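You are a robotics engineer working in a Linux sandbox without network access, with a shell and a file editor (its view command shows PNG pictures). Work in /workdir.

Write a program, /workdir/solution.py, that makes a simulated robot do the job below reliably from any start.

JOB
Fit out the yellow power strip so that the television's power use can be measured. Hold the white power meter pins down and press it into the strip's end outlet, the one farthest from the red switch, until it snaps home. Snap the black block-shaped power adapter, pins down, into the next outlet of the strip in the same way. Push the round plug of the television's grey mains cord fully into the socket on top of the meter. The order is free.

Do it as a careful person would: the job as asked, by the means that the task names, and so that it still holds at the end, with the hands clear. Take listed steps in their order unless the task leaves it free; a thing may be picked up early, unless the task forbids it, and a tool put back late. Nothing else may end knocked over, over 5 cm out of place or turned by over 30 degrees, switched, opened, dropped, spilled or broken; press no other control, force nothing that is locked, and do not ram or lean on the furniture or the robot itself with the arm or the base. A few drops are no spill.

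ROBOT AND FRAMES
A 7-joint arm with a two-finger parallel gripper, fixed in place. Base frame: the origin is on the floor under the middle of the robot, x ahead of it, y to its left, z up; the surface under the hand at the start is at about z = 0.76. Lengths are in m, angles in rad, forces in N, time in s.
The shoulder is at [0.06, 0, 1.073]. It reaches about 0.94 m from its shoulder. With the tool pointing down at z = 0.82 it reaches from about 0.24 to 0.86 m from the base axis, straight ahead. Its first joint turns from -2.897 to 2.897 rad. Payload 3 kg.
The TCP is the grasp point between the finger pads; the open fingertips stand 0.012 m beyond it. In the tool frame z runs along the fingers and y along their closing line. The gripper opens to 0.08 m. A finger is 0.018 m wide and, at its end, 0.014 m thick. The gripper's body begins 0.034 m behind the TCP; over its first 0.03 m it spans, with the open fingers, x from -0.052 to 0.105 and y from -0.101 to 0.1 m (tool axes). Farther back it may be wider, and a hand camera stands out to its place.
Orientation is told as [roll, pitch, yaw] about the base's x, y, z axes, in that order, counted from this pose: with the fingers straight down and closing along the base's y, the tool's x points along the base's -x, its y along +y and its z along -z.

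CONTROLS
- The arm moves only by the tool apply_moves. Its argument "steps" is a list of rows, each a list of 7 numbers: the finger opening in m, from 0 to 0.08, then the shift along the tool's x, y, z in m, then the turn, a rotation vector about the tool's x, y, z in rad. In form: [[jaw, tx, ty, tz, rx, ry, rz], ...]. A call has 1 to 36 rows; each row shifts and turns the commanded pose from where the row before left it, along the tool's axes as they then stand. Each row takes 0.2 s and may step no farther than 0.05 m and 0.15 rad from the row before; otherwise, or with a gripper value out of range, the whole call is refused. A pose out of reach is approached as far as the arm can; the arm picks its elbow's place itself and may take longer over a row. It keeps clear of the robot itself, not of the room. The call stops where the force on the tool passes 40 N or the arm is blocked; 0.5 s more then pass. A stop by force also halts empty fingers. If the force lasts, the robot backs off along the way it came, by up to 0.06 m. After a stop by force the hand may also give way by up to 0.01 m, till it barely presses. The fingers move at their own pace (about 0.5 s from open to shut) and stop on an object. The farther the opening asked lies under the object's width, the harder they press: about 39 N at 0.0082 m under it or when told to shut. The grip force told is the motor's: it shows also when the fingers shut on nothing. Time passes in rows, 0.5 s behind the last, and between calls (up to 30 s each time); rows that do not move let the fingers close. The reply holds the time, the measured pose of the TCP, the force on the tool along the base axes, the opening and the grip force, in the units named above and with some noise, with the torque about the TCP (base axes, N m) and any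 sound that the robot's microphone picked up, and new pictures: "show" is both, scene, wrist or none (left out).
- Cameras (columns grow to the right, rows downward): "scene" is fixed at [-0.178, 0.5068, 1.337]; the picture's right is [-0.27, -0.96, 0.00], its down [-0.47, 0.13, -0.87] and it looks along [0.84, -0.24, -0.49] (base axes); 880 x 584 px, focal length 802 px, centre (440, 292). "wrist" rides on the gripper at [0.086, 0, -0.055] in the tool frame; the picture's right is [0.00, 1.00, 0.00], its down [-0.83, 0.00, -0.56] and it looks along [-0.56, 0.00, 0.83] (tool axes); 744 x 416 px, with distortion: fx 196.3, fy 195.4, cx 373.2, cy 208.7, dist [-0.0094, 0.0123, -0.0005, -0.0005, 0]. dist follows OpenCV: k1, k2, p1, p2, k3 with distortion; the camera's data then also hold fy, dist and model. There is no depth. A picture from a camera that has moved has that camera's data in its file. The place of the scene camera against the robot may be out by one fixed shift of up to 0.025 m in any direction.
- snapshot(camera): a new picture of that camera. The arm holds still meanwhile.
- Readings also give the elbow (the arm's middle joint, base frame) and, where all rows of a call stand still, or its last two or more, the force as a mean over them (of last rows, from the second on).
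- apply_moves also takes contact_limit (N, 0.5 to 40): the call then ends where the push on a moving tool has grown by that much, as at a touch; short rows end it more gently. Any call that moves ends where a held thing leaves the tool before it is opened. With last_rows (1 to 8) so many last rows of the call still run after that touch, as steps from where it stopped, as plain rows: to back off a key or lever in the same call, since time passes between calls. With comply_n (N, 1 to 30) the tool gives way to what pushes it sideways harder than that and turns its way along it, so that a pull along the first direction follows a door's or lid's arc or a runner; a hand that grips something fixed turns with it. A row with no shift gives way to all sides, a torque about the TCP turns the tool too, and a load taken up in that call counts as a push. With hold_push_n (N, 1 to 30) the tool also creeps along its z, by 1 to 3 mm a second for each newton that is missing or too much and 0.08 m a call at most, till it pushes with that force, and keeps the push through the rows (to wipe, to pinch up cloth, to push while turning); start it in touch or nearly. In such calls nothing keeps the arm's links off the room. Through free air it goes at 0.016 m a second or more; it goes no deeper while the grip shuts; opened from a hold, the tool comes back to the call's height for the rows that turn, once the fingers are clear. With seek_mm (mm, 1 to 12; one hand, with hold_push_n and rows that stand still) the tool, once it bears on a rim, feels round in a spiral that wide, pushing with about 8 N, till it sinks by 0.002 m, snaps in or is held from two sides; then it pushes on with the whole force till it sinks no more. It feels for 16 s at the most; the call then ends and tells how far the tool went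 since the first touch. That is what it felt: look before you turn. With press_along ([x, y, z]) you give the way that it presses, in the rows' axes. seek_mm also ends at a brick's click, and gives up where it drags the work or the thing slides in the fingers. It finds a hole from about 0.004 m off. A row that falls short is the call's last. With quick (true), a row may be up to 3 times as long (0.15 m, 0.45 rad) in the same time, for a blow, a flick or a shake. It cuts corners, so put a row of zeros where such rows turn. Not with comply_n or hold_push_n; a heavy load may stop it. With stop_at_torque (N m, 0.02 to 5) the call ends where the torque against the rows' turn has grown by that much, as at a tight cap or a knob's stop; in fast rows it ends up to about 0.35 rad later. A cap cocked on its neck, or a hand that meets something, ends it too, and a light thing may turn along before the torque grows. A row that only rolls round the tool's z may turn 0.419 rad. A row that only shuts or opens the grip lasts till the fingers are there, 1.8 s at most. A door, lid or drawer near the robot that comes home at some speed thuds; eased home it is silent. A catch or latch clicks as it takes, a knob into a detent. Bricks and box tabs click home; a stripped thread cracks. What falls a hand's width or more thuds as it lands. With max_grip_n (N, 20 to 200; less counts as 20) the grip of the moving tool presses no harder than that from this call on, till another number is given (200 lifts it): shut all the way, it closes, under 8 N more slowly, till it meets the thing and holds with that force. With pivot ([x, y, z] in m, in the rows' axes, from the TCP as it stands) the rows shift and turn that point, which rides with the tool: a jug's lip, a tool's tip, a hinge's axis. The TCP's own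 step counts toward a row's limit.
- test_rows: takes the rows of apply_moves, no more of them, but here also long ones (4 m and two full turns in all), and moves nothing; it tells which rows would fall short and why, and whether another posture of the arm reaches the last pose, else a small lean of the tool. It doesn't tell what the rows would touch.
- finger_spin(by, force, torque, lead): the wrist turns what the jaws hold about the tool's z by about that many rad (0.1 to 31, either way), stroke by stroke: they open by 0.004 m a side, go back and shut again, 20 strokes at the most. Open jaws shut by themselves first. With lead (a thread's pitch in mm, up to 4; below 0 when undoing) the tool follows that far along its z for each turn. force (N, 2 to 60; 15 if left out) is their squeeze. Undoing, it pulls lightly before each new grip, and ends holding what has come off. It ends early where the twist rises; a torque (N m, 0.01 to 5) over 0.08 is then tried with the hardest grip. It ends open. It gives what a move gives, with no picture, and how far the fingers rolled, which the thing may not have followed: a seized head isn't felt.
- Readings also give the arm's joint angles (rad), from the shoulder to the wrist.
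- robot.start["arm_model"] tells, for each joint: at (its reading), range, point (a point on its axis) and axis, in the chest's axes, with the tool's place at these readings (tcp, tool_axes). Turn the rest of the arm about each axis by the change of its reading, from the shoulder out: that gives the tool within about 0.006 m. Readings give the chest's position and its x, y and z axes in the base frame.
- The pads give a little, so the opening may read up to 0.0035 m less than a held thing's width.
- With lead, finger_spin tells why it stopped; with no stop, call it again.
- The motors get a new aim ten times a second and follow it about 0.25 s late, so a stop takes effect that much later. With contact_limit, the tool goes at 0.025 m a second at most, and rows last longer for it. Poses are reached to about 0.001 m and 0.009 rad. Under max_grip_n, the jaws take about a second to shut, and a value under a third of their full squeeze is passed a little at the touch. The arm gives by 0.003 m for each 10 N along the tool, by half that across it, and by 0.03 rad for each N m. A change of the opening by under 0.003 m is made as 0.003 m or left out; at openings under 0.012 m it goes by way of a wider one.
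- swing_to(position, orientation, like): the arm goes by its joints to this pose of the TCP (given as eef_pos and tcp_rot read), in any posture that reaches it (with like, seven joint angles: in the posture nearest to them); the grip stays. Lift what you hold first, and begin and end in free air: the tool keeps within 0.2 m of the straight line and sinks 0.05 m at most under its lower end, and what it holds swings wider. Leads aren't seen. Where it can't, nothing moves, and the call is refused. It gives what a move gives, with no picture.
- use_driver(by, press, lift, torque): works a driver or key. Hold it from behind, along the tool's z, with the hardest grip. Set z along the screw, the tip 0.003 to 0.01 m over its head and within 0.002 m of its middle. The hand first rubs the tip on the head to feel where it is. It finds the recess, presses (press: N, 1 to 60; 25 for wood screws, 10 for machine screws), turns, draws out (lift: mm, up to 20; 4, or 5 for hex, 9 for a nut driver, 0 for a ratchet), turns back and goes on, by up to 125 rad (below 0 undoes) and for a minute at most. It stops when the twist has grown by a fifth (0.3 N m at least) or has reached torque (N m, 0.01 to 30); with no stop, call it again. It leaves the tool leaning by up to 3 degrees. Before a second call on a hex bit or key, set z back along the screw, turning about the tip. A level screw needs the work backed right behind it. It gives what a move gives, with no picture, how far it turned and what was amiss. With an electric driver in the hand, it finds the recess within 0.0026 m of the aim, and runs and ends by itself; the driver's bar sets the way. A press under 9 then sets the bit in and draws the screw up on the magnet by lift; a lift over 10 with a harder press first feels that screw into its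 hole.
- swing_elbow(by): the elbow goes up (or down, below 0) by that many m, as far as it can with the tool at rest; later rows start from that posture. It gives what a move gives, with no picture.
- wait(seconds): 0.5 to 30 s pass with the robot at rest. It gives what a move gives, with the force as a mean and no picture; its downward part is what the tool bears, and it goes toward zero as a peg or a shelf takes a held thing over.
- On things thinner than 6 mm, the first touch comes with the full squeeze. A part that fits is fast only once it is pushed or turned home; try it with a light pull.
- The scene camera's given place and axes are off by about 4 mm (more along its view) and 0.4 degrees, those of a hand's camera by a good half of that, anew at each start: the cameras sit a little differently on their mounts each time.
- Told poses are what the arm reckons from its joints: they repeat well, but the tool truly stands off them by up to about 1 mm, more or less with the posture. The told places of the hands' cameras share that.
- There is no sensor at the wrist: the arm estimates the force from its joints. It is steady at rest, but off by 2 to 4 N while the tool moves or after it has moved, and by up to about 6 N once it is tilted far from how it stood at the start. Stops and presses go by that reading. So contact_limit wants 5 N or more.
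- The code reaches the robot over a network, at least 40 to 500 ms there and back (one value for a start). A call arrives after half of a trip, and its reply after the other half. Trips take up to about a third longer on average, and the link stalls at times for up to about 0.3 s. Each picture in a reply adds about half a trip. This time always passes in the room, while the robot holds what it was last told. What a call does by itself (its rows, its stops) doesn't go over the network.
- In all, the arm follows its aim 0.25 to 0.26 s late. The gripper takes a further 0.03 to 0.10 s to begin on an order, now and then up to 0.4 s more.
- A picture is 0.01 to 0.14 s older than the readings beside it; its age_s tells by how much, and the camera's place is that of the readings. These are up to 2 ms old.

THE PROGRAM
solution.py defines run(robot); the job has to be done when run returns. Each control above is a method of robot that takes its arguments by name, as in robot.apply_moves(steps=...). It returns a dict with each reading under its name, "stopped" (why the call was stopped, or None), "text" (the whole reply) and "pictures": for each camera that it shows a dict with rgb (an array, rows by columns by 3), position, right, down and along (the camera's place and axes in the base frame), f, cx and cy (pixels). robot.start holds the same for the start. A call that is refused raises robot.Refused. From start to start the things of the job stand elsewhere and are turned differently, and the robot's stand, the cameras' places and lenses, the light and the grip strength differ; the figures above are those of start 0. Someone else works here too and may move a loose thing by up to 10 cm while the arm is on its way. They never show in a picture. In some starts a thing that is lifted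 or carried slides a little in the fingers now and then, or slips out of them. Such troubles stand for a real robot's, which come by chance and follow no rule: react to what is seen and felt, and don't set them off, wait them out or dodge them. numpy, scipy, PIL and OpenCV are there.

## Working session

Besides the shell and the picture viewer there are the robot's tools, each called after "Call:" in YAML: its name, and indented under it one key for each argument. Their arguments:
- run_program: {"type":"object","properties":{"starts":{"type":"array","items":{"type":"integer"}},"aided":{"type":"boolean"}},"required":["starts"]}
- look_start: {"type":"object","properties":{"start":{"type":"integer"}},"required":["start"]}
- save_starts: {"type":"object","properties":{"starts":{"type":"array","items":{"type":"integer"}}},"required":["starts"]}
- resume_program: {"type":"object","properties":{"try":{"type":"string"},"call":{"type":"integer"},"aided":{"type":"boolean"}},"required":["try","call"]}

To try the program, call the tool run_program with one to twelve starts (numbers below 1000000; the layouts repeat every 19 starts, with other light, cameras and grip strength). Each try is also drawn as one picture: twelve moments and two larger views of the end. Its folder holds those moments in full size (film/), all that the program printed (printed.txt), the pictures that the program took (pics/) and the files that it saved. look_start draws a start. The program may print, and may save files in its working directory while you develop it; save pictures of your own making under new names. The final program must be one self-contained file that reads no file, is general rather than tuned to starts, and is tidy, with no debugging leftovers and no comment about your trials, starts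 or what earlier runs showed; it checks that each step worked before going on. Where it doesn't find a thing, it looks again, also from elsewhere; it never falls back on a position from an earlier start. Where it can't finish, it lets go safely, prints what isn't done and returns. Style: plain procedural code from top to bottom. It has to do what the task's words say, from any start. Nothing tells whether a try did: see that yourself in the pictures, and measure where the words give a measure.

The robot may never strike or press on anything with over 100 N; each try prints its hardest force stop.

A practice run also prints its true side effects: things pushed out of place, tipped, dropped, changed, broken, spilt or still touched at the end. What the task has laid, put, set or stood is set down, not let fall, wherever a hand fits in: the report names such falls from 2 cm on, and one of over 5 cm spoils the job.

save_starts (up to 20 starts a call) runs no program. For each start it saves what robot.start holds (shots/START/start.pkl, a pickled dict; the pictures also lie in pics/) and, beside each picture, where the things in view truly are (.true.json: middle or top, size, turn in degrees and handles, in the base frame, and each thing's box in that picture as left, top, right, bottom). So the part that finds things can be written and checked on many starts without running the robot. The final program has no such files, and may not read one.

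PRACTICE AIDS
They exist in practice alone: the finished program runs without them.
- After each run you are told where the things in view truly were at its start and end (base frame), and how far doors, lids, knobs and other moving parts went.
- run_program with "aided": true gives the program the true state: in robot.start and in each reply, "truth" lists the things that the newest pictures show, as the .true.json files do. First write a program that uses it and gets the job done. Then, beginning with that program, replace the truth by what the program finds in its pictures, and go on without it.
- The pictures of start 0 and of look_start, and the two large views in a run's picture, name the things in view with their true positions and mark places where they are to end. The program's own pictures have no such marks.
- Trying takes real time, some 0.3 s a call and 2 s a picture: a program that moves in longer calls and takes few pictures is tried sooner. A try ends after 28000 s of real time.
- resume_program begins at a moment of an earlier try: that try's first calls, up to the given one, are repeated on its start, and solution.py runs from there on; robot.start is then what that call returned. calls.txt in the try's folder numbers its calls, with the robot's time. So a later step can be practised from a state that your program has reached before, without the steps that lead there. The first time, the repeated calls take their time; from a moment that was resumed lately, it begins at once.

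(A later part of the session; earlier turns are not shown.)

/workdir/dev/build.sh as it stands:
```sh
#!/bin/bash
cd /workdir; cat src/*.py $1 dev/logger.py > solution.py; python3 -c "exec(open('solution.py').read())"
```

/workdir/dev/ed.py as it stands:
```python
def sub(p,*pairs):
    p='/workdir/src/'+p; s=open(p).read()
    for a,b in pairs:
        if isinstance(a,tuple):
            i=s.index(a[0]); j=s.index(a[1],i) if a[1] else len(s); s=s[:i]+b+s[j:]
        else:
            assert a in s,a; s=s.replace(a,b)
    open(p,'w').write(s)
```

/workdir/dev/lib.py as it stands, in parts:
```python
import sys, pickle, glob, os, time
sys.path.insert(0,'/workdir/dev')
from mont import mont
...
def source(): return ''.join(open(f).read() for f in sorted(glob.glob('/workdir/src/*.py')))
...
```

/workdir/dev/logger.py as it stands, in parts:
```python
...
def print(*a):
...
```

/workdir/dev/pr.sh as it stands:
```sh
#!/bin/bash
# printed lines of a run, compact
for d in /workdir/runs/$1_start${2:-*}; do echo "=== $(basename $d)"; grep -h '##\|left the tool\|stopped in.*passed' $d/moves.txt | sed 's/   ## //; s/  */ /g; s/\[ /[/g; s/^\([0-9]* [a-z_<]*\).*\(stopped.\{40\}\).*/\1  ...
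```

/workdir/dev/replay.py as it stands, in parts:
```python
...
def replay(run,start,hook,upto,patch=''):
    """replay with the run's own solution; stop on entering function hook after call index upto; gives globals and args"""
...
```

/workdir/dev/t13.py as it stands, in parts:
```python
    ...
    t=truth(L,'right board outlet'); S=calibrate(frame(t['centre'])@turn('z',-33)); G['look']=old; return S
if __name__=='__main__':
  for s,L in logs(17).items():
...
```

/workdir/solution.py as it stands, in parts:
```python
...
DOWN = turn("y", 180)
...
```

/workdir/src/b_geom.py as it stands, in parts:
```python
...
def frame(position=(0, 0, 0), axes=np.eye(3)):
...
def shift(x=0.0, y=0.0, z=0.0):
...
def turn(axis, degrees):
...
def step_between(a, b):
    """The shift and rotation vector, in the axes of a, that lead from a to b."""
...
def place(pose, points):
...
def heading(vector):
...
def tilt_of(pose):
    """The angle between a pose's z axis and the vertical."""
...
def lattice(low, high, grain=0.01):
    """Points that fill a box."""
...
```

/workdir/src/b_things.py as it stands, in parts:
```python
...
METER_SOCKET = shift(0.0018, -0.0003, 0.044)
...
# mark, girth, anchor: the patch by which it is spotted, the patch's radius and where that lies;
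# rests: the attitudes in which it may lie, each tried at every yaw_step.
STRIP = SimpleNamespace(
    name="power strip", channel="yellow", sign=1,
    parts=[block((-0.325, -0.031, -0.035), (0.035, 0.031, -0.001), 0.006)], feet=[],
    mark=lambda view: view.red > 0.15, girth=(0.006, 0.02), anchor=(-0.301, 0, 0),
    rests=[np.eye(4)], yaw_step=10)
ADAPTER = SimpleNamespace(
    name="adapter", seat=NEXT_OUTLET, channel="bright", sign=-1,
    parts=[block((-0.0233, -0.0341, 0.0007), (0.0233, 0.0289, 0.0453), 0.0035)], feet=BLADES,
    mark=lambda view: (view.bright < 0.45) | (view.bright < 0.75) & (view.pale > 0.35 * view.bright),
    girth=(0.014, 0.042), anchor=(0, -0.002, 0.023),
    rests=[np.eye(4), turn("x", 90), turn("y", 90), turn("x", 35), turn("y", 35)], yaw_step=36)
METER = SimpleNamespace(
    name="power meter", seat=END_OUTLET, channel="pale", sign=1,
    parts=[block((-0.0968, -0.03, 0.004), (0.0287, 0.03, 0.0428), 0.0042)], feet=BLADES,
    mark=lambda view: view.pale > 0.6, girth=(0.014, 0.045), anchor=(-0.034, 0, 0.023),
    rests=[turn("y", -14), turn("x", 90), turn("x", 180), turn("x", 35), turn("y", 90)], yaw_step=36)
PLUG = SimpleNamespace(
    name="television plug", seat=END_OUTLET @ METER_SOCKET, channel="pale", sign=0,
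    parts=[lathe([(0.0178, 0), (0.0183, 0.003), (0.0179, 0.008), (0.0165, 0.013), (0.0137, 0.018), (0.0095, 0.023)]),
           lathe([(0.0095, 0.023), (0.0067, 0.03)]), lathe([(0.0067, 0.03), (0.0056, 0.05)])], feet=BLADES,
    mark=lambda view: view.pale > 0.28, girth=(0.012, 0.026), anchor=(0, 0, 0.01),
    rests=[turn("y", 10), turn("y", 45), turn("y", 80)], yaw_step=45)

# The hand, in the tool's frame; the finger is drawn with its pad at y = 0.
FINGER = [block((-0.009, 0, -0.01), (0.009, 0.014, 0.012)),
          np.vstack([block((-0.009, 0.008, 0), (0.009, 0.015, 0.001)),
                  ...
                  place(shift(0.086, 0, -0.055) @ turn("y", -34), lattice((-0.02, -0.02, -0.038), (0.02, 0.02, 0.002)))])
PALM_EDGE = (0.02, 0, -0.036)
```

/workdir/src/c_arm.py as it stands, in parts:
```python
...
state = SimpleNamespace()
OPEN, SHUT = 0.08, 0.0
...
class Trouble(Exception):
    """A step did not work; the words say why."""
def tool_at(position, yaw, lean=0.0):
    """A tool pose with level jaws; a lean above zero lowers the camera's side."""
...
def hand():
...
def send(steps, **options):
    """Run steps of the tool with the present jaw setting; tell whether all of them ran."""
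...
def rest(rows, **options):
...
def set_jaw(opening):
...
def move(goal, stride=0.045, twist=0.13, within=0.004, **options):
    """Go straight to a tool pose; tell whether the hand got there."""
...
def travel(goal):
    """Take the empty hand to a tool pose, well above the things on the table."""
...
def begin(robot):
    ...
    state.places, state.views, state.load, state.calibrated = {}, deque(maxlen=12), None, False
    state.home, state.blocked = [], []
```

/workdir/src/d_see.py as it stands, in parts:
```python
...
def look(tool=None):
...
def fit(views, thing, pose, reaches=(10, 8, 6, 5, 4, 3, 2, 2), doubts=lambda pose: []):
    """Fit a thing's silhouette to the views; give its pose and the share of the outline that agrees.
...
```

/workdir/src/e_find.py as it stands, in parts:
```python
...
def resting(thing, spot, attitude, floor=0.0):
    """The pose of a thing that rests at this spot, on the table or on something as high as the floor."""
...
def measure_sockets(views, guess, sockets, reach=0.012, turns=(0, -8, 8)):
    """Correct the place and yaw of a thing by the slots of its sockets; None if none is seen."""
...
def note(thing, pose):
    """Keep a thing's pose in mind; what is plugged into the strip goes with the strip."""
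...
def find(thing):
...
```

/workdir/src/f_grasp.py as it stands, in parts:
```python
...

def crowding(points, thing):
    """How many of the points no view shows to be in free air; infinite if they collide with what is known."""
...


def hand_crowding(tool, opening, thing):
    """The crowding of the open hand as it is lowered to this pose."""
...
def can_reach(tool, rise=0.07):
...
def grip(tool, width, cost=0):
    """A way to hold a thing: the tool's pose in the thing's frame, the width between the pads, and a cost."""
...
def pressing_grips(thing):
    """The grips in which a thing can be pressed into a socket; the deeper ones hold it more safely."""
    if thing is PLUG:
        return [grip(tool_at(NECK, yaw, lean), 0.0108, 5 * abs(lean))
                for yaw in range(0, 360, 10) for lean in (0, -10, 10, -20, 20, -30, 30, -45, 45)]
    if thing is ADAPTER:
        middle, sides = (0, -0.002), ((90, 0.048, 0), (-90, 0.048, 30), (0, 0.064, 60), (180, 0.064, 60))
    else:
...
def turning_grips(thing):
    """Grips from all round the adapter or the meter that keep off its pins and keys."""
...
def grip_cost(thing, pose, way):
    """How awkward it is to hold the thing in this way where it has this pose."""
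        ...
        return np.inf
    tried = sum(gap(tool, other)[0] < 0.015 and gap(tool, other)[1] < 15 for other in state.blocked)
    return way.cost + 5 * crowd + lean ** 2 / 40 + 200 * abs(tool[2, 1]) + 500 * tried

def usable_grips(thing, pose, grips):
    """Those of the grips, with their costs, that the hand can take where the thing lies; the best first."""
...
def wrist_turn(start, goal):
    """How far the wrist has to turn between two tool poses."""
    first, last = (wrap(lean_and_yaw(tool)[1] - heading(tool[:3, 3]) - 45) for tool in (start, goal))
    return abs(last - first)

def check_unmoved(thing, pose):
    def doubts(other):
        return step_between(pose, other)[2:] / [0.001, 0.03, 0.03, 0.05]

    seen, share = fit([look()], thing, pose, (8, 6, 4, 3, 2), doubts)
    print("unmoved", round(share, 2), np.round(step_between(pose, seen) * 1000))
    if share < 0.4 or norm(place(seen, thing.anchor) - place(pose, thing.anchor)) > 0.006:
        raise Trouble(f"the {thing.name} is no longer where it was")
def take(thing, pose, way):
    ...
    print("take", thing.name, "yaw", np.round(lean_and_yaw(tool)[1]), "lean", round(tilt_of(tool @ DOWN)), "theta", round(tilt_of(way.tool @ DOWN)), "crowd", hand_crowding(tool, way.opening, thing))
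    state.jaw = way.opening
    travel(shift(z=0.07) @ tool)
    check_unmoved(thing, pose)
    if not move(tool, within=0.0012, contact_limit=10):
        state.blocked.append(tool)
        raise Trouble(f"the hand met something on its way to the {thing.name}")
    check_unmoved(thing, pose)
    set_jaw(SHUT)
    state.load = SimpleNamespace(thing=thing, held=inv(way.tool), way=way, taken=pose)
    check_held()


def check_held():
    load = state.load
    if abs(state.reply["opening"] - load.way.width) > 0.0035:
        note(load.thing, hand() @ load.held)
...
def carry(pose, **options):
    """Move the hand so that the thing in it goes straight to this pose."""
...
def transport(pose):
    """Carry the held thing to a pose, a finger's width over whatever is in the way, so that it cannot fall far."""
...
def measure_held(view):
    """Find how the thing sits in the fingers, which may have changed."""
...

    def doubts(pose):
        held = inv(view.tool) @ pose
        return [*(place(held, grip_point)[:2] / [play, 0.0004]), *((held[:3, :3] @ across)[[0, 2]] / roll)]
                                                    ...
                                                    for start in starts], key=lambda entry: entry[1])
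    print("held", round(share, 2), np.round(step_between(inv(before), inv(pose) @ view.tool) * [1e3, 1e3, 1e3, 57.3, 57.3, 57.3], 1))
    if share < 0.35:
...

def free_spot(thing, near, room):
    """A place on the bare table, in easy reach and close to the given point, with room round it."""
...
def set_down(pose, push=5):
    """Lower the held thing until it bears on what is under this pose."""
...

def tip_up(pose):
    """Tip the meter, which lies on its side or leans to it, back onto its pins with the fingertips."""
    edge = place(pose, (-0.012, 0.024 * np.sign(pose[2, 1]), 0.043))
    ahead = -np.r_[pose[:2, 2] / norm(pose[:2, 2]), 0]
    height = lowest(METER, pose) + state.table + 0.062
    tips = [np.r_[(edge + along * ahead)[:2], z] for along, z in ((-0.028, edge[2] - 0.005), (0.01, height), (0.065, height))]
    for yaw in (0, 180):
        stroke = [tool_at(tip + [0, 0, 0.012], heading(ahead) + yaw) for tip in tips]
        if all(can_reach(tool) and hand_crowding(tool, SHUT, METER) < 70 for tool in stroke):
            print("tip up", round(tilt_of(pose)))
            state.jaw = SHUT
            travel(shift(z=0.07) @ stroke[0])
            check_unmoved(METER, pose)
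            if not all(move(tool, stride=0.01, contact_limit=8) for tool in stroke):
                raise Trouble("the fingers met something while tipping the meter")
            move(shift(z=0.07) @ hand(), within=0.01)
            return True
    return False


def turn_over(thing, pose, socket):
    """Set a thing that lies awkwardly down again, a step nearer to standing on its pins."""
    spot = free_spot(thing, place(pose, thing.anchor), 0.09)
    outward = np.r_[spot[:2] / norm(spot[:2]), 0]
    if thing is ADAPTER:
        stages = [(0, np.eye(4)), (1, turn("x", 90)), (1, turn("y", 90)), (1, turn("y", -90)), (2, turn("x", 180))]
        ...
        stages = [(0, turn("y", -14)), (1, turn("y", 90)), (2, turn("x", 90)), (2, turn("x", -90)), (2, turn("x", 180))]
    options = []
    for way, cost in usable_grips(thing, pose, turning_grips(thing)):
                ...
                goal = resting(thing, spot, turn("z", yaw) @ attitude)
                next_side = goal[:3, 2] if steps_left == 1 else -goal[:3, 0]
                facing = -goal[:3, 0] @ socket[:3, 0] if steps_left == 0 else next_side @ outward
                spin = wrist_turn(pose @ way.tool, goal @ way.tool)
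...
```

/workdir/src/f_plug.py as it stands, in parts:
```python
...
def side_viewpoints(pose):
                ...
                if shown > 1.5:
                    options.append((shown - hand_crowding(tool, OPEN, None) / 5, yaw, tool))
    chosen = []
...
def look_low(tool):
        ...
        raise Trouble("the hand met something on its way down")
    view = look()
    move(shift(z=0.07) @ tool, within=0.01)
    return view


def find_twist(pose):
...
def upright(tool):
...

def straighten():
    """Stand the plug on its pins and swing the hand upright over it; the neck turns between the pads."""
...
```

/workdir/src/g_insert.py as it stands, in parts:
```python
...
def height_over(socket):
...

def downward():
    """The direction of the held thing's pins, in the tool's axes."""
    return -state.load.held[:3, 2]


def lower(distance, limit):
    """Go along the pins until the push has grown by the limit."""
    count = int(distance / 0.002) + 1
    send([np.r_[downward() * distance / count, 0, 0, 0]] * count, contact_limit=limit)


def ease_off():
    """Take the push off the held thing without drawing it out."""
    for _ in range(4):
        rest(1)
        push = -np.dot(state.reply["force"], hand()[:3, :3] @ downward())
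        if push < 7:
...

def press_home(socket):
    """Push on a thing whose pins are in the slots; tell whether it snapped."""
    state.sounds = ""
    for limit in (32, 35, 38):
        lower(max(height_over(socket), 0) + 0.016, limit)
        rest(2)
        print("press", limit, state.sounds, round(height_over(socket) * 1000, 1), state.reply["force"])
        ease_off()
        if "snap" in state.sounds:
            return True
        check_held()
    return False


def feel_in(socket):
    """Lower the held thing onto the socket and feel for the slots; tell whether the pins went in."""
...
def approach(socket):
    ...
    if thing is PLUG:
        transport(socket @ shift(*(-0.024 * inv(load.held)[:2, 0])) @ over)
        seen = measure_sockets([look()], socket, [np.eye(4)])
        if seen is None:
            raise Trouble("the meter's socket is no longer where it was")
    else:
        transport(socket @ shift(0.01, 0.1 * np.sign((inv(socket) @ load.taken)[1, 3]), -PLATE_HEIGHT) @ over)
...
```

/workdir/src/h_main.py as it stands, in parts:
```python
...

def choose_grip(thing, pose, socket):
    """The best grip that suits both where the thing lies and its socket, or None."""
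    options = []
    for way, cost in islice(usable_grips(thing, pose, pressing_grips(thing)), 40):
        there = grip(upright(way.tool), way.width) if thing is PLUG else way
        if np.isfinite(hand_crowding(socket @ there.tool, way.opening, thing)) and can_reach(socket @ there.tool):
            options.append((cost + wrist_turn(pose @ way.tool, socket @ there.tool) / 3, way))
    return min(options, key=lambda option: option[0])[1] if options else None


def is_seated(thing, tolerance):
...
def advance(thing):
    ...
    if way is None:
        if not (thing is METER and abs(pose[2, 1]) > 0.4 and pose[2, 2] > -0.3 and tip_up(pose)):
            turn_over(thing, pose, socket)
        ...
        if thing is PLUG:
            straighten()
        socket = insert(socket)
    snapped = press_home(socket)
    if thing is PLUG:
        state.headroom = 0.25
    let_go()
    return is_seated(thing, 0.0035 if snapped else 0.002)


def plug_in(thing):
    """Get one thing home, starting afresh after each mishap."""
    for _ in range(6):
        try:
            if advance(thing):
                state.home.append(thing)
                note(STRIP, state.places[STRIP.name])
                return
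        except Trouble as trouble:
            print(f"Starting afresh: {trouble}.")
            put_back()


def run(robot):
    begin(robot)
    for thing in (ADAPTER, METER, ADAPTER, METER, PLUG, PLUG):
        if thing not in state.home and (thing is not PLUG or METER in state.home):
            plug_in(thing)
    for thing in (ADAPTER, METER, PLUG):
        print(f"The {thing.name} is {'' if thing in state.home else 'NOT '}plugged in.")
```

```bash
cd /workdir; cat > /tmp/e.py <<'EOF'
import sys; sys.path.insert(0,'/workdir/dev')
from ed import sub
sub('b_things.py',
("PALM_EDGE = (0.02, 0, -0.036)\n","PALM_EDGE = (0.02, 0, -0.036)\nLINE_OF_SIGHT = lattice((0.025, -0.008, -0.03), (0.06, 0.008, 0.005))\n"))
sub('f_grasp.py',
("""    tried = sum(""","""    if thing is PLUG:
        crowd += min(crowding(place(tool, LINE_OF_SIGHT), thing), 20)
    tried = sum("""),
("""    if share < 0.4 or norm(place(seen""","""    if share < (0.2 if thing is PLUG else 0.4) or norm(place(seen"""),
(("    state.jaw = way.opening\n    travel(shift(z=0.07) @ tool)","def check_held"),'''    state.jaw = way.opening
    state.blocked.append(tool)
    travel(shift(z=0.07) @ tool)
    check_unmoved(thing, pose)
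    if not move(tool, within=0.0012, contact_limit=10):
        raise Trouble(f"the hand met something on its way to the {thing.name}")
    check_unmoved(thing, pose)
    miss = step_between(hand(), tool)
    set_jaw(SHUT)
    state.load = SimpleNamespace(thing=thing, held=shift(miss[0], 0, miss[2]) @ inv(way.tool), way=way, taken=pose)
    check_held()
    state.blocked.pop()


'''),
(("    def doubts(pose):\n        held = inv(view.tool)","    print(\"held\""),'''    def doubts(pose, slide=0.1):
        held = inv(view.tool) @ pose
        return [*(place(held, grip_point) / [play, 0.0004, slide]), *((held[:3, :3] @ across)[[0, 2]] / roll)]

    pose, share = fit([view], load.thing, view.tool @ before, (12, 8, 6, 4, 3, 2, 2), lambda pose: doubts(pose, play))
    if share < 0.85:
        starts = [shift(z=slide) @ turn("y", angle) @ before for slide in (0, 0.008, 0.016) for angle in (-25, -10, 0, 10, 25)]
        pose, share = max([(pose, share + 0.08)] + [fit([view], load.thing, view.tool @ start, doubts=doubts)
                                                    for start in starts], key=lambda entry: entry[1])
'''),
("""def free_spot(""",'''def downward():
    """The direction of the held thing's pins, in the tool's axes."""
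    return -state.load.held[:3, 2]


def bear(force):
    """Bring the push along the held thing's pins to about this force."""
    for _ in range(4):
        rest(1)
        excess = -np.dot(state.reply["force"], hand()[:3, :3] @ downward()) - force
        if abs(excess) < 6 or excess < 0 == force:
            return
        send([np.r_[-downward() * excess * 0.0003, 0, 0, 0]])


def free_spot('''),
(("def tip_up(pose):","def turn_over"),'''def tip_up(pose):
    """Roll the meter, which lies on its side or leans to it, back onto its pins with the fingertips."""
    side, ahead = np.sign(pose[2, 1]), -np.r_[pose[:2, 2] / norm(pose[:2, 2]), 0]
    hull = np.vstack(METER.parts + METER.feet)
    rolled, arc = pose, []
    for _ in range(int(np.degrees(np.arctan2(abs(pose[2, 1]), pose[2, 2])) / 6)):
        arc.append(place(rolled, (-0.018, 0.023 * side, 0.043)) - 0.009 * ahead + [0, 0, 0.012])
        pivot = hull[place(rolled @ turn("x", -6 * side), hull)[:, 2].argmin()]
        rolled = rolled @ frame(pivot) @ turn("x", -6 * side) @ frame(-pivot)
    for yaw in (0, 180):
        stroke = [tool_at(tip, heading(ahead) + yaw) for tip in (arc[0] - 0.015 * ahead, *arc)]
        if all(can_reach(tool) and hand_crowding(tool, SHUT, METER) < 70 for tool in stroke[::3]):
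            print("tip up", round(tilt_of(pose)))
            state.jaw = SHUT
            travel(shift(z=0.07) @ stroke[0])
            check_unmoved(METER, pose)
            if not move(stroke[0], within=0.0015, contact_limit=8):
                raise Trouble("the fingers met something on their way to the meter")
            send([step_between(a, b) for a, b in zip(stroke, stroke[1:])], contact_limit=12)
            move(shift(z=0.07) @ hand(), within=0.01)
            return True
    return False


'''))
sub('g_insert.py',
(("def downward():","def lower"),""),
(("def ease_off():","def press_home"),""),
("ease_off()","bear(0)"),
(("def press_home","def feel_in"),'''def press_home(socket):
    """Push on a thing whose pins are in the slots, until it snaps or the push is as hard as it may be."""
    state.sounds = ""
    for limit in (32, 35, 38):
        lower(max(height_over(socket), 0) + 0.016, limit)
        rest(2)
        print("press", limit, state.sounds, round(height_over(socket) * 1000, 1), state.reply["force"])
        bear(0)
        if "snap" in state.sounds:
            return
        check_held()


'''),
("""        seen = measure_sockets([look()], socket, [np.eye(4)])
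        if seen is None:
            raise Trouble("the meter's socket is no longer where it was")
""","""        view = look()
        seen = measure_sockets([view], socket, [np.eye(4)])
        if seen is None:
            check_unmoved(METER, socket @ inv(METER_SOCKET), view)
"""))
sub('f_grasp.py',("def check_unmoved(thing, pose):","def check_unmoved(thing, pose, view):"),("fit([look()], thing, pose, (8","fit([view], thing, pose, (8"),
("    check_unmoved(thing, pose)\n","    check_unmoved(thing, pose, look())\n"),("check_unmoved(METER, pose)","check_unmoved(METER, pose, look())"))
sub('f_plug.py',
("hand_crowding(tool, OPEN, None) / 5","hand_crowding(tool, OPEN, None) / 3"),
(("def straighten():",None),'''def straighten(socket):
    """If the hand leans too much to reach the socket, stand the plug on its pins and swing the hand upright over it."""
    load = state.load
    spot = free_spot(PLUG, place(load.taken, PLUG.anchor), 0.04)
    for _ in range(4):
        way = grip(inv(load.held), load.way.width)
        if np.isfinite(socket_cost(PLUG, socket, way)):
            return
        stands = [resting(PLUG, spot, turn("z", yaw)) for yaw in range(0, 360, 15)]
        stands = [stand for stand in stands if can_reach(stand @ way.tool) and can_reach(upright(stand @ way.tool))]
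        if not stands:
            break
        set_down(min(stands, key=lambda stand: grip_cost(PLUG, stand, way) + wrist_turn(hand(), stand @ way.tool)))
        bear(20)
        stand = hand() @ load.held
        print("stand", state.reply["force"], round(tilt_of(stand), 1))
        move(upright(hand()), twist=0.05, within=0.01)
        load.held = inv(hand()) @ stand
        carry(shift(z=0.02) @ stand)
        measure_held(look())
    raise Trouble("the plug cannot be straightened in the fingers")


'''))
sub('f_grasp.py',("def usable_grips",'''def socket_cost(thing, socket, way):
    """How awkward it is to hold the thing in this way at its socket."""
    tool = socket @ way.tool
    reached = all(can_reach(shift(*offset) @ tool, 0.035) for offset in ((0.02, 0.02), (-0.02, -0.02)))
    return 2 * hand_crowding(tool, way.opening, thing) if reached else np.inf


def usable_grips'''))
sub('h_main.py',("ease_off()","bear(0)"),
(("    for way, cost in islice","    return min(options"),'''    for way, cost in islice(usable_grips(thing, pose, pressing_grips(thing)), 40):
        there = socket_cost(thing, socket, way)
        if thing is PLUG and np.isinf(there):
            there = 300 + socket_cost(thing, socket, grip(upright(way.tool), way.width))
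        if np.isfinite(there):
            options.append((cost + there + wrist_turn(pose @ way.tool, socket @ way.tool) / 3, way))
'''),
("straighten()","straighten(socket)"),
("    snapped = press_home(socket)\n","    press_home(socket)\n"),
("0.0035 if snapped else 0.002",'0.0035 if "snap" in state.sounds else 0.002'))
EOF
python3 /tmp/e.py; dev/build.sh; cat > dev/t20.py <<'EOF'
from replay import *
# grip choices for the plug with the present source, on recorded views
for run,st,upto in [(21,2,0),(21,3,0),(21,4,0),(21,5,210),(19,1,0)]:
    G,a,F=replay(run,st,'choose_grip',upto)
    while a and a[0].name!='television plug':
        G,a,F=replay(run,st,'choose_grip',F.i+1)
    H={}; exec(source(),H); H['state'].__dict__.update(G['state'].__dict__); H['state'].home=[H['ADAPTER'],H['METER']]
    t=time.time(); w=H['choose_grip'](H['PLUG'],a[1],a[2]); tool=a[1]@w.tool
    print(run,st,F.i,'tilt',round(H['tilt_of'](a[1])),'yaw',round(H['lean_and_yaw'](tool)[1]),'lean',round(H['tilt_of'](tool@H['DOWN'])),'theta',round(H['tilt_of'](w.tool@H['DOWN'])),'crowd',H['hand_crowding'](tool,w.opening,H['PLUG']),'sight',H['crowding'](H['place'](tool,H['LINE_OF_SIGHT']),H['PLUG']),'sock',H['socket_cost'](H['PLUG'],a[2],w),round(time.time()-t,1))
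EOF
cd dev; python3 t20.py
```

```text
21 2 255 tilt 1 yaw -47 lean 9 theta 10 crowd 0 sight 0 sock 0 0.6
21 3 169 tilt 0 yaw 113 lean 0 theta 0 crowd 1 sight 0 sock 0 0.5
21 4 170 tilt 63 yaw 48 lean 18 theta 45 crowd 0 sight 4 sock 4 0.3
21 5 217 tilt 48 yaw 28 lean 38 theta 10 crowd 9 sight 3 sock 0 0.5Traceback (most recent call last):
  File "/workdir/dev/t20.py", line 8, in <module>
    t=time.time(); w=H['choose_grip'](H['PLUG'],a[1],a[2]); tool=a[1]@w.tool
                     ~~~~~~~~~~~~~~~~^^^^^^^^^^^^^^^^^^^^^
  File "<string>", line 1183, in choose_grip
  File "<string>", line 815, in usable_grips
  File "<string>", line 797, in grip_cost
  File "<string>", line 752, in hand_crowding
  File "<string>", line 744, in crowding
AttributeError: 'types.SimpleNamespace' object has no attribute 'room'
```

```bash
cd /workdir; cat > /tmp/e.py <<'EOF'
import sys; sys.path.insert(0,'/workdir/dev')
from ed import sub
sub('f_grasp.py',
(("    if thing is ADAPTER:\n        stages","    options = []"),'''    stages = [(steps_left, turn(axis, angle)) for steps_left, axis, angles in thing.stages for angle in angles]
'''),
("next_side = goal[:3, 2] if steps_left == 1 else -goal[:3, 0]","next_side = goal[:3, 2] if steps_left < 2 else -goal[:3, 0]"),
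("if steps_left == 0 else next_side","if steps_left < 0.5 else next_side"))
sub('b_things.py',
("""turn("y", 35)], yaw_step=36)
METER""","""turn("y", 35)], yaw_step=36,
    stages=[(0, "x", [0]), (0.5, "x", [37, -37]), (0.6, "y", [45, -45]), (1, "x", [90]), (1, "y", [90, -90])])
METER"""),
("""turn("y", 90)], yaw_step=36)""","""turn("y", 90)], yaw_step=36,
    stages=[(0, "y", [-14]), (0.1, "y", [10]), (0.6, "x", [50, -50]), (1, "y", [90, -90]), (2, "x", [90, -90])])"""),
("each tried at every yaw_step.\n","each tried at every yaw_step;\n# stages: how it may be set down after a tumble, as (steps left to stand on its pins, axis, angles).\n"))
EOF
python3 /tmp/e.py; cat > dev/t21.py <<'EOF'
from replay import *
def cur(G):
    H={}; exec(source(),H); H['state'].__dict__.update(G['state'].__dict__); H['state'].home=[H[{'adapter':'ADAPTER','power meter':'METER'}[t.name]] for t in G['state'].home]
    return H
if __name__=='__main__':
  for upto in (0,118,145):
    src=open('/workdir/runs/020_start2/solution.py').read()
    G,a,F=replay(20,2,'turn_over',upto)
    if not a: continue
    H=cur(G); globals().update(H)
    def tk(*a): raise Stop
    H['take']=tk; t=time.time()
    print(F.i,'axes',np.round(a[1][:3,:3].T,2).tolist())
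    print([(round(tilt_of(a[1]@w.tool@DOWN)),round(c)) for w,c in usable_grips(METER,a[1],turning_grips(METER))])
    try: H['turn_over'](METER,a[1],a[2])
    except Stop: pass
    print(time.time()-t)
EOF
cd dev; python3 t21.py
```

```text
108 axes [[0.49, -0.87, 0.0], [-0.01, -0.01, -1.0], [0.87, 0.49, -0.01]]
[(1, 2), (1, 2), (11, 5), (11, 5), (12, 5), (23, 15), (12, 25), (34, 31), (1, 32), (45, 53), (57, 82), (11, 95), (1, 142), (22, 179), (22, 194), (11, 205), (33, 250)]
turn over 483 91 -> 50 [0.5   0.326 0.77 ] lean 40
0.5965399742126465
132 axes [[-0.0, 0.01, -1.0], [-0.51, -0.86, -0.0], [-0.86, 0.51, 0.0]]
[(0, 1), (0, 1), (11, 4), (11, 4), (12, 4), (22, 13), (22, 13), (11, 19), (11, 19), (0, 21), (0, 21), (11, 24), (11, 24), (22, 28), (22, 28), (33, 29), (33, 29), (23, 34), (23, 34), (34, 49), (45, 51), (45, 51), (34, 55), (34, 55), (45, 71), (56, 79), (56, 79), (45, 102), (45, 102), (56, 130), (56, 169), (56, 215), (56, 215), (23, 243)]
turn over 166 90 -> 10 [0.492 0.315 0.77 ] lean 57
0.9260096549987793
149 axes [[0.0, 0.0, -1.0], [-0.0, -1.0, -0.0], [-1.0, 0.0, -0.0]]
[(0, 0), (0, 0), (0, 1), (11, 3), (11, 3), (11, 4), (11, 4), (11, 4), (22, 13), (22, 13), (22, 14), (12, 14), (12, 14), (23, 14), (23, 18), (23, 18), (33, 28), (34, 29), (34, 30), (34, 34), (33, 38), (45, 50), (45, 51), (45, 57), (45, 62), (45, 70), (56, 80), (56, 84), (57, 145), (56, 165), (56, 169), (23, 184), (56, 205), (56, 210), (56, 215)]
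turn over 146 90 -> 10 [0.493 0.315 0.77 ] lean 57
1.024937629699707
```

```bash
cd /workdir; cat > /tmp/e.py <<'EOF'
import sys; sys.path.insert(0,'/workdir/dev')
from ed import sub
sub('h_main.py',
(("        if not (thing is METER and abs","        return False\n    take"),'''        leans = thing is METER and abs(pose[2, 1]) > 0.4 and pose[2, 2] > (0.3 if state.tipped else -0.3)
        state.tipped = leans and tip_up(pose)
        if not state.tipped:
            turn_over(thing, pose, socket)
'''),
(("def plug_in",None),'''def plug_in(thing):
    """Get one thing home, starting afresh after each mishap."""
    for _ in range(5):
        try:
            if advance(thing):
                state.home.append(thing)
                note(STRIP, state.places[STRIP.name])
                return
        except (Trouble, state.robot.Refused) as trouble:
            print(f"Starting afresh: {trouble}.")
            put_back()


def run(robot):
    begin(robot)
    for _ in range(3):
        for thing in THINGS:
            if thing not in state.home and (thing is not PLUG or METER in state.home):
                plug_in(thing)
    for thing in THINGS:
        print(f"The {thing.name} is {'' if thing in state.home else 'NOT '}plugged in.")
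'''))
sub('b_things.py',("\n# The hand, in","THINGS = (ADAPTER, METER, PLUG)\n\n# The hand, in"))
sub('c_arm.py',("state.home, state.blocked = [], []","state.home, state.blocked, state.tipped = [], [], False"))
EOF
python3 /tmp/e.py; cat > dev/d5.py <<'EOF'
def run(robot):
    begin(robot); move(shift(z=0.08)@hand())
    find(STRIP); state.home.append(ADAPTER); note(STRIP,state.places[STRIP.name])
    plug_in(METER)
EOF
cat > dev/d6.py <<'EOF'
def run(robot):
    begin(robot); move(shift(z=0.08)@hand())
    plug_in(ADAPTER)
EOF
dev/build.sh dev/d5.py
```

```text
(no output)
```

Call:
resume_program:
  try: "017_start2"
  call: 88
  aided: true

```text
start 2: the program ran to its end; ended at 268 s after 74 calls; force stops 0; side effects: none; picture: runs/022_start2/film.png
truly, at the start (base frame, m): second board outlet middle [0.564, 0.57, 0.794], turned -33.0 degrees; right board outlet middle [0.671, 0.5, 0.794], turned -33.0 degrees; television plug middle [0.629, 0.297, 0.793], turned -51.0 degrees; meter outlet middle [0.498, 0.336, 0.82], turned -52.0 degrees; meter reset key middle [0.487, 0.381, 0.81], slid to -0.0 (shut 0.0, open 0.001); meter mode key middle [0.473, 0.4, 0.804], slid to -0.0 (shut 0.0, open 0.001); power meter middle [0.48, 0.359, 0.782], turned -52.0 degrees; power adapter middle [0.45, 0.506, 0.791], turned -45.0 degrees; power board switch middle [0.418, 0.664, 0.796], turned to 12.0 degrees (shut -12.0, open 12.0); power board middle [0.549, 0.579, 0.777], turned -33.0 degrees
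truly, at the end (base frame, m): television plug middle [0.629, 0.297, 0.793], turned -51.0 degrees; meter outlet middle [0.674, 0.499, 0.838], turned -33.0 degrees; meter reset key middle [0.648, 0.539, 0.84], slid to -0.0 (shut 0.0, open 0.001); meter mode key middle [0.628, 0.552, 0.84], slid to -0.0 (shut 0.0, open 0.001); power meter middle [0.643, 0.519, 0.809], turned -33.0 degrees; power adapter middle [0.562, 0.568, 0.811], turned -33.0 degrees; power board middle [0.55, 0.58, 0.777], turned -33.0 degrees; gamepad plug middle [0.826, 0.521, 0.791], turned -91.0 degrees; gamepad cord middle [0.843, 0.595, 0.767]; phono plug middle [0.788, 0.732, 0.765], turned -31.0 degrees; console power switch middle [0.933, 0.434, 0.832], slid to 0.012 (shut 0.0, open 0.012); adapter cord middle [0.845, 0.699, 0.771]; console reset button middle [0.932, 0.402, 0.831], slid to -0.0 (shut 0.0, open 0.003); phono plug middle [0.802, 0.75, 0.765], turned -25.0 degrees; game cartridge middle [0.972, 0.474, 0.828], turned -91.0 degrees; sixteen-bit game console middle [0.962, 0.474, 0.794], turned -91.0 degrees
truly, parts that move: meter reset key slides from 0 (shut) to 1 (open) mm: -0 at the start, -0 to -0 on the way, -0 at the end; meter mode key slides from 0 (shut) to 1 (open) mm: -0 at the start, -0 to -0 on the way, -0 at the end; power board switch turns from -12 (shut) to 12 (open) degrees: 12 at the start, 12 to 12 on the way, 12 at the end; console reset button slides from 0 (shut) to 3 (open) mm: -0 at the start, -0 to -0 on the way, -0 at the end; console power switch slides from 0 (shut) to 12 (open) mm: 12 at the start, 12 to 12 on the way, 12 at the end; universal remote mute key slides from 0 (shut) to 1 (open) mm: -0 at the start, -0 to -0 on the way, -0 at the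 end; universal remote louder key slides from 0 (shut) to 1 (open) mm: -0 at the start, -0 to -0 on the way, -0 at the end; universal remote right key slides from 0 (shut) to 1 (open) mm: -0 at the start, -0 to -0 on the way, -0 at the end
```

```bash
cd /workdir; dev/pr.sh 022 '*' 'signs\|side view\|depth' | cut -c1-150; grep 'tip_up' runs/022*/moves.txt | cut -c1-190
```

```text
=== 022_start2
inspect power meter 0.98 [0.48 0.36 0.792] 165 -0.003
take power meter yaw 129.0 lean 33 theta 18 crowd 45
unmoved 0.99 [0. 0. 1. 4. -11. 0.]
unmoved 0.97 [-1. 0. -0. 10. 6. 0.]
transport [-2, 17, 19, 18, 16, 11, 11, 11, 11, 12, 12, 12, 12, 12, 12]
held 0.94 [0.7 0.6 -0.1 -0.3 0.6 0.1]
transport [11, 11, 14, 17, 22, 26, 42, 46, 49, 49, 49]
socket False
held 0.92 [0.1 0.1 -0. -0.2 -0.1 -0. ]
touch 8.8
press 32 snap -0.6 [-6.8, -7.4, 21.7]
seated power meter 0.93
```

```bash
cd /workdir/dev; cat > t22.py <<'EOF'
from t21 import *
G,a,F=replay(int(sys.argv[1]),int(sys.argv[2]),'choose_grip',int(sys.argv[3]))
globals().update(G); thing,pose,socket=a
print(thing.name,F.i,len(state.views))
for w in pressing_grips(thing)[:8]:
    t=socket@w.tool
    print(round(grip_cost(thing,pose,w),0),can_reach(pose@w.tool),socket_cost(thing,socket,w),hand_crowding(t,w.opening,thing),round(wrist_turn(pose@w.tool,t)))
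EOF
sed -i 's/src=open(d+.\/solution.py.).read().split(.# ---- development harness.)\[0\]/src=open(d+"\/solution.py").read().split("# ---- development harness")[0]/' replay.py; python3 t22.py 22 2 0; grep -c . ../runs/017_start2/calls.txt; sed -n 80,92p ../runs/017_start2/calls.txt | cut -c1-150; sed -n 78,100p ../runs/017_start2/moves.txt | cut -c1-120
```

```text
power meter 37 5
152.0 True inf 150 16
47.0 True inf 121 16
334.0 True 46 23 16
82.0 True inf 227 16
147.0 False inf 53 16
147.0 True inf 66 16
182.0 True inf 108 16
229.0 False inf inf 16
248
80 139.4 s swing_to
81 140.2 s apply_moves
82 142.9 s swing_to
83 143.8 s apply_moves
84 144.6 s apply_moves
85 148.0 s apply_moves
86 148.8 s apply_moves
87 150.5 s apply_moves
88 152.0 s apply_moves
89 153.8 s apply_moves
90 154.7 s apply_moves
91 157.8 s swing_to
92 158.5 s apply_moves
65 look<inspect<plug_in {'show': 'wrist'} n1 | t111 p[0.5625, 0.5684, 0.943] r[  0.1   0.1 -34.9] F[0.5, -1.3, -0.8] op0
   ## inspect adapter 0.81 [0.563 0.569 0.819] 1
   ## stub [0.0, 0.03999999910593033, 0.47999998927116394]
   ## home? [ 0.3  0.5  0.5 -0.9  0.1 -0. ]
66 travel<look<find<plug_in {} n0 | t118 p[0.4169, 0.3108, 1.0799] r[  -0.2   25.1 -143.4] F[0.4, -0.3, -0.2] op0.0739 q
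67 look<find<plug_in {'show': 'wrist'} n1 | t119 p[0.417, 0.3107, 1.0799] r[  -0.2   25.1 -143.5] F[0.4, -0.3, -0.2] op0
68 travel<look<inspect<find<plug_in {} n0 | t122 p[0.4804, 0.3602, 0.9302] r[  -0.1    0.  -163. ] F[0.0, -2.8, 1.5] op0
69 move<travel<look<inspect<find {} n1 | t122 p[0.4802, 0.3606, 0.9167] r[  -0.1    0.1 -162.9] F[1.6, -0.2, 1.6] op0.07
70 look<inspect<find<plug_in {'show': 'wrist'} n1 | t123 p[0.48, 0.3606, 0.9167] r[  -0.2    0.1 -162.9] F[1.5, -0.3, 1.
71 move<travel<look<inspect<find {} n1 | t124 p[0.4799, 0.3606, 0.9304] r[  -0.2    0.1 -162.9] F[-0.9, 1.2, -1.0] op0.0
72 travel<look<inspect<find<plug_in {} n0 | t127 p[0.4797, 0.3606, 0.9303] r[-0.2  0.  77. ] F[1.1, -0.5, 0.3] op0.0739 
73 move<travel<look<inspect<find {} n1 | t128 p[0.4807, 0.3599, 0.9158] r[ 0.3 -0.2 76.6] F[-0.9, -1.3, -0.2] op0.0739 q
74 look<inspect<find<plug_in {'show': 'wrist'} n1 | t129 p[0.4802, 0.3603, 0.9161] r[ 0.2 -0.1 76.7] F[-0.3, -0.5, -0.8]
75 move<travel<look<inspect<find {} n1 | t130 p[0.4799, 0.3599, 0.9305] r[ 0.2 -0.1 76.7] F[-1.0, -1.1, -1.9] op0.0739 q
76 travel<look<inspect<find<plug_in {} n0 | t133 p[0.4798, 0.3604, 0.9308] r[  0.2   0.  -43.1] F[0.4, 0.0, -0.3] op0.07
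77 move<travel<look<inspect<find {} n1 | t134 p[0.48, 0.3608, 0.9155] r[ -0.3   0.  -43.1] F[0.2, 0.2, 0.2] op0.0739 q[ 
78 look<inspect<find<plug_in {'show': 'wrist'} n1 | t135 p[0.4799, 0.3607, 0.9157] r[ -0.3   0.  -43.1] F[0.2, 0.2, 0.3]
   ## inspect power meter 0.95 [0.48  0.36  0.791] 15
79 move<travel<look<inspect_strip<inspect {} n1 | t136 p[0.4797, 0.3605, 0.9308] r[ -0.3   0.  -43.1] F[0.6, -0.9, 0.1] 
80 travel<look<inspect_strip<inspect<socket_for<plug_in {} n0 | t139 p[0.6038, 0.5435, 0.9355] r[ 0.   0.3 62. ] F[0.2, 
81 look<inspect_strip<inspect<socket_for {'show': 'wrist'} n1 | t140 p[0.6039, 0.5436, 0.9354] r[ 0.   0.2 61.9] F[0.1, 
   ## home? [ -48.5 -233.9  -17.4   -2.7  -14.7  -18.8]
   ## take power meter yaw 128.0 lean 15 theta 0 crowd 50
```

```bash
cd /workdir; cat > /tmp/e.py <<'EOF'
import sys; sys.path.insert(0,'/workdir/dev')
from ed import sub
sub('f_grasp.py',
(("def socket_cost","def usable_grips"),'''def suits_socket(thing, socket, way):
    """Whether the hand can bring the thing to its socket when it holds it in this way."""
    tool = socket @ way.tool
    stations = [shift(0.004, 0.004) @ tool] + [frame(stand_off(tool)) @ tool] * (thing is PLUG)
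    return np.isfinite(hand_crowding(tool, way.opening, thing)) and all(can_reach(at, 0.035) for at in stations)


def stand_off(tool):
    """The shift that brings the camera to where it sees past the plug in the fingers."""
    return -0.024 * np.r_[tool[:2, 0] / norm(tool[:2, 0]), 0]


'''))
sub('f_plug.py',("np.isfinite(socket_cost(PLUG, socket, way))","suits_socket(PLUG, socket, way)"))
sub('g_insert.py',("transport(socket @ shift(*(-0.024 * inv(load.held)[:2, 0])) @ over)","transport(frame(stand_off(socket @ inv(load.held))) @ socket @ over)"))
sub('h_main.py',
(("        there = socket_cost(thing, socket, way)","    return min(options"),'''        cost += wrist_turn(pose @ way.tool, socket @ way.tool) / 3
        if suits_socket(thing, socket, way):
            options.append((cost, way))
        elif thing is PLUG and suits_socket(thing, socket, grip(upright(way.tool), way.width)):
            options.append((cost + 300, way))
'''))
EOF
python3 /tmp/e.py; dev/build.sh dev/d5.py; grep -n 'left the\|inspect power' runs/017_start2/moves.txt | cut -c1-70 | head; grep -A6 'left the' runs/017_start2/moves.txt | cut -c1-110 | head -12; head -c 300 runs/020_start2/calls.txt; grep -c . runs/020_start2/calls.txt
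```

```text
95:   ## inspect power meter 0.95 [0.48  0.36  0.791] 15
110:88 move<carry<transport<take_aim<insert {} n3 | t152 p[0.4972, 0.3
127:   ## inspect power meter 0.23 [0.093 0.455 0.784] 102
135:   ## inspect power meter 0.9 [0.531 0.351 0.79 ] 90
149:   ## inspect power meter 0.83 [0.531 0.351 0.79 ] 90
165:133 move<carry<transport<set_down<turn_over {} n6 | t235 p[0.4935,
177:   ## inspect power meter 0.55 [0.532 0.352 0.79 ] 90
184:   ## inspect power meter 0.15 [0.129 0.425 0.77 ] 109
198:   ## inspect power meter 0.83 [0.517 0.365 0.79 ] 90
215:173 move<carry<transport<set_down<turn_over {} n21 | t318 p[0.5144
88 move<carry<transport<take_aim<insert {} n3 | t152 p[0.4972, 0.3381, 0.889] r[  0.1  14.8 128.5] F[-0.6, 0.1
   ## Starting afresh: the power meter is not between the fingers.
89 set_jaw<let_go<put_back<plug_in {} n4 | t154 p[0.4972, 0.3381, 0.889] r[  0.1  14.8 128.5] F[-0.5, 0.0, -1.
90 move<let_go<put_back<plug_in {} n2 | t155 p[0.4966, 0.3382, 0.9688] r[  0.1  14.7 128.6] F[-2.1, 0.4, -0.9]
91 travel<look<find<plug_in {} n0 | t158 p[0.4351, 0.2852, 1.08] r[  -0.1   24.8 -146.8] F[0.6, 0.1, -0.7] op0
92 look<find<plug_in {'show': 'wrist'} n1 | t158 p[0.4352, 0.2853, 1.0801] r[  -0.1   24.8 -146.9] F[0.7, 0.1,
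93 travel<look<inspect<find<plug_in {} n0 | t162 p[0.0981, 0.4546, 0.9305] r[   0.2    0.3 -122.1] F[1.3, 1.3,
--
133 move<carry<transport<set_down<turn_over {} n6 | t235 p[0.4935, 0.3873, 0.9332] r[ -0.3  44.9 135.2] F[-2.5
   ## Starting afresh: the power meter is not between the fingers.
134 set_jaw<let_go<put_back<plug_in {} n4 | t236 p[0.4936, 0.3875, 0.9334] r[ -0.3  45.  135.2] F[-2.3, 1.8, -
135 move<let_go<put_back<plug_in {} n2 | t237 p[0.4936, 0.3874, 1.0133] r[ -0.3  44.8 135.3] F[0.0, -1.1, -0.8
1 6.0 s swing_to
2 6.8 s apply_moves
3 10.4 s swing_to
4 11.1 s apply_moves
5 11.9 s apply_moves
6 12.8 s apply_moves
7 15.5 s swing_to
8 16.4 s apply_moves
9 17.2 s apply_moves
10 18.1 s apply_moves
11 21.0 s swing_to
12 21.9 s apply_moves
13 22.7 s apply_moves
14 23.6 s apply_moves
15 30.1 s swing248
```

```bash
cd /workdir; head -3 runs/022_start2/moves.txt | cut -c1-200; head -3 runs/020_start2/moves.txt | cut -c1-200; sed -n 104,110p runs/017_start2/moves.txt | cut -c1-250; python3 - <<'EOF'
import pickle
for r in ('022','020'):
    L=pickle.load(open(f'/workdir/runs/{r}_start2/log.pkl','rb')); print(L[0][2]['text'][:500])
EOF
```

```text
1 move<_run_code {} n2 | t153 p[0.4973, 0.3387, 0.969] r[  0.2  14.9 128.6] F[-0.6, -0.1, -1.1] op0.0799 q[ 0.66  0.15  0.06  2.15 -0.35  0.88 -1.29]  
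2 travel<look<guesses_for<find {} n0 | t156 p[0.4294, 0.2921, 1.0803] r[  -0.1   25.2 -145.5] F[-0.8, 0.5, -1.9] op0.0799 q[ 0.7  -0.42 -0.03  2.63 -0.09  0.49 -3.  ]  
3 look<guesses_for<find {'show': 'wrist'} n1 | t156 p[0.4295, 0.2921, 1.08] r[  -0.1   25.1 -145.6] F[-0.9, -0.1, -1.6] op0.0799 q[ 0.7  -0.42 -0.03  2.63 -0.09  0.49 -3.  ]  
1 move<_run_code {} n2 | t153 p[0.4967, 0.3382, 0.9685] r[  0.   14.7 128.6] F[-1.4, -2.0, 0.3] op0.0799 q[ 0.66  0.15  0.06  2.16 -0.35  0.87 -1.29]  
2 travel<look<guesses_for<find {} n0 | t156 p[0.4299, 0.2925, 1.0802] r[   0.2   25.2 -145.6] F[-1.2, -0.6, -0.4] op0.0799 q[ 0.7  -0.42 -0.02  2.63 -0.09  0.49 -3.  ]  
3 look<guesses_for<find {'show': 'wrist'} n1 | t157 p[0.43, 0.2926, 1.0801] r[   0.1   25.2 -145.7] F[-1.1, -0.5, -0.4] op0.0799 q[ 0.7  -0.42 -0.02  2.63 -0.09  0.49 -3.  ]  
   ## unmoved 0.98 [ 1. -0.  1.  3. -4. -1.]
85 move<take<plug_in {'contact_limit': 12} n2 | t148 p[0.4976, 0.3381, 0.8017] r[  0.3  14.9 128.5] F[-1.1, 0.1, 0.0] op0.0799 q[ 0.71  0.49 -0.02  2.16 -0.49  0.55 -1.12]  
86 look<check_unmoved<take<plug_in {'show': 'wrist'} n1 | t149 p[0.4975, 0.3381, 0.8019] r[  0.3  14.9 128.5] F[-1.2, 0.0, -0.2] op0.0799 q[ 0.71  0.49 -0.02  2.16 -0.49  0.55 -1.12]  
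   ## unmoved 0.97 [-0. -0.  1.  2. 16.  1.]
87 set_jaw<take<plug_in {} n4 | t150 p[0.4976, 0.3381, 0.8018] r[  0.3  14.8 128.5] F[-0.8, 0.6, 0.4] op0.0601 q[ 0.71  0.49 -0.02  2.16 -0.49  0.55 -1.12]  
   ## transport rise 0.04 [np.int64(389), np.int64(99), np.int64(0), np.int64(0), np.int64(0)]
88 move<carry<transport<take_aim<insert {} n3 | t152 p[0.4972, 0.3381, 0.889] r[  0.1  14.8 128.5] F[-0.6, 0.1, -1.6] op0.0 q[ 0.68  0.3   0.03  2.19 -0.42  0.71 -1.21] stopped in row 3: the held thing left the tool; the commanded pose is now the mea
time_s: 151.7
eef_pos: [0.497, 0.3377, 0.8888]
tcp_rot: [0.003, 0.26, 2.243]
force: [-0.3, -0.2, -2.5]
torque: [-0.07, 0.24, -0.26]
opening: 0.0601
grasp_force: 31.1
joint angles: [0.677, 0.297, 0.03, 2.19, -0.419, 0.712, -1.211]
elbow: [0.1921, 0.1093, 1.3511]
joints allow a turn about the tool's z of: [4.189, -2.618]
chest position: [0.0, -0.0, 1.073]
chest axes: [[1.0, 0.0, -0.0001], [0.0, 1.0, -0.0001], [0.0001, 0.0001, 1.0]]
time_s: 152.0
eef_pos: [0.4972, 0.3381, 0.8888]
tcp_rot: [0.002, 0.258, 2.243]
force: [-0.6, 0.1, -1.6]
torque: [-0.02, 0.18, -0.21]
opening: 0.0
grasp_force: 18.1
joint angles: [0.675, 0.297, 0.03, 2.19, -0.417, 0.71, -1.213]
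elbow: [0.1921, 0.1093, 1.3511]
joints allow a turn about the tool's z of: [4.189, -2.618]
chest position: [-0.0001, -0.0001, 1.073]
chest axes: [[1.0, 0.0, 0.0], [0.0, 1.0, 0.0], [0.0, 0.0, 1.0]]
stopped in row 3: the held thing left the tool; the commanded pose is now th
```

```bash
cd /workdir; cat > dev/d7.py <<'EOF'
# practice of recoveries: let the thing go near the strip's edge, then see whether a pressing grip can be regained
WHICH='METER'; DROPS=4
def run(robot):
    begin(robot); rng=np.random.default_rng(int(robot.start['eef_pos'][0]*1e4))
    thing=globals()[WHICH]
    if thing is METER: plug_in(ADAPTER)
    global insert
    real=insert; left=[DROPS]
    def drop(socket):
        if not left[0]: return real(socket)
        left[0]-=1; load=state.load
        y=-rng.uniform(0.015,0.09); roll=rng.uniform(-35,35) if y<-0.055 else 0
        transport(socket@shift(0.005,y,0.028+abs(roll)*0.0004)@turn('x',roll)@turn('y',rng.uniform(-20,5)))
        print('DROP y %.3f roll %.0f'%(y,roll))
        set_jaw(OPEN); note(thing,hand()@load.held); state.load=None
        raise Trouble('dropped')
    insert=drop
    for _ in range(4):
        if thing not in state.home: plug_in(thing)
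    print('DONE',thing in state.home)
EOF
dev/build.sh dev/d7.py
```

```text
(no output)
```

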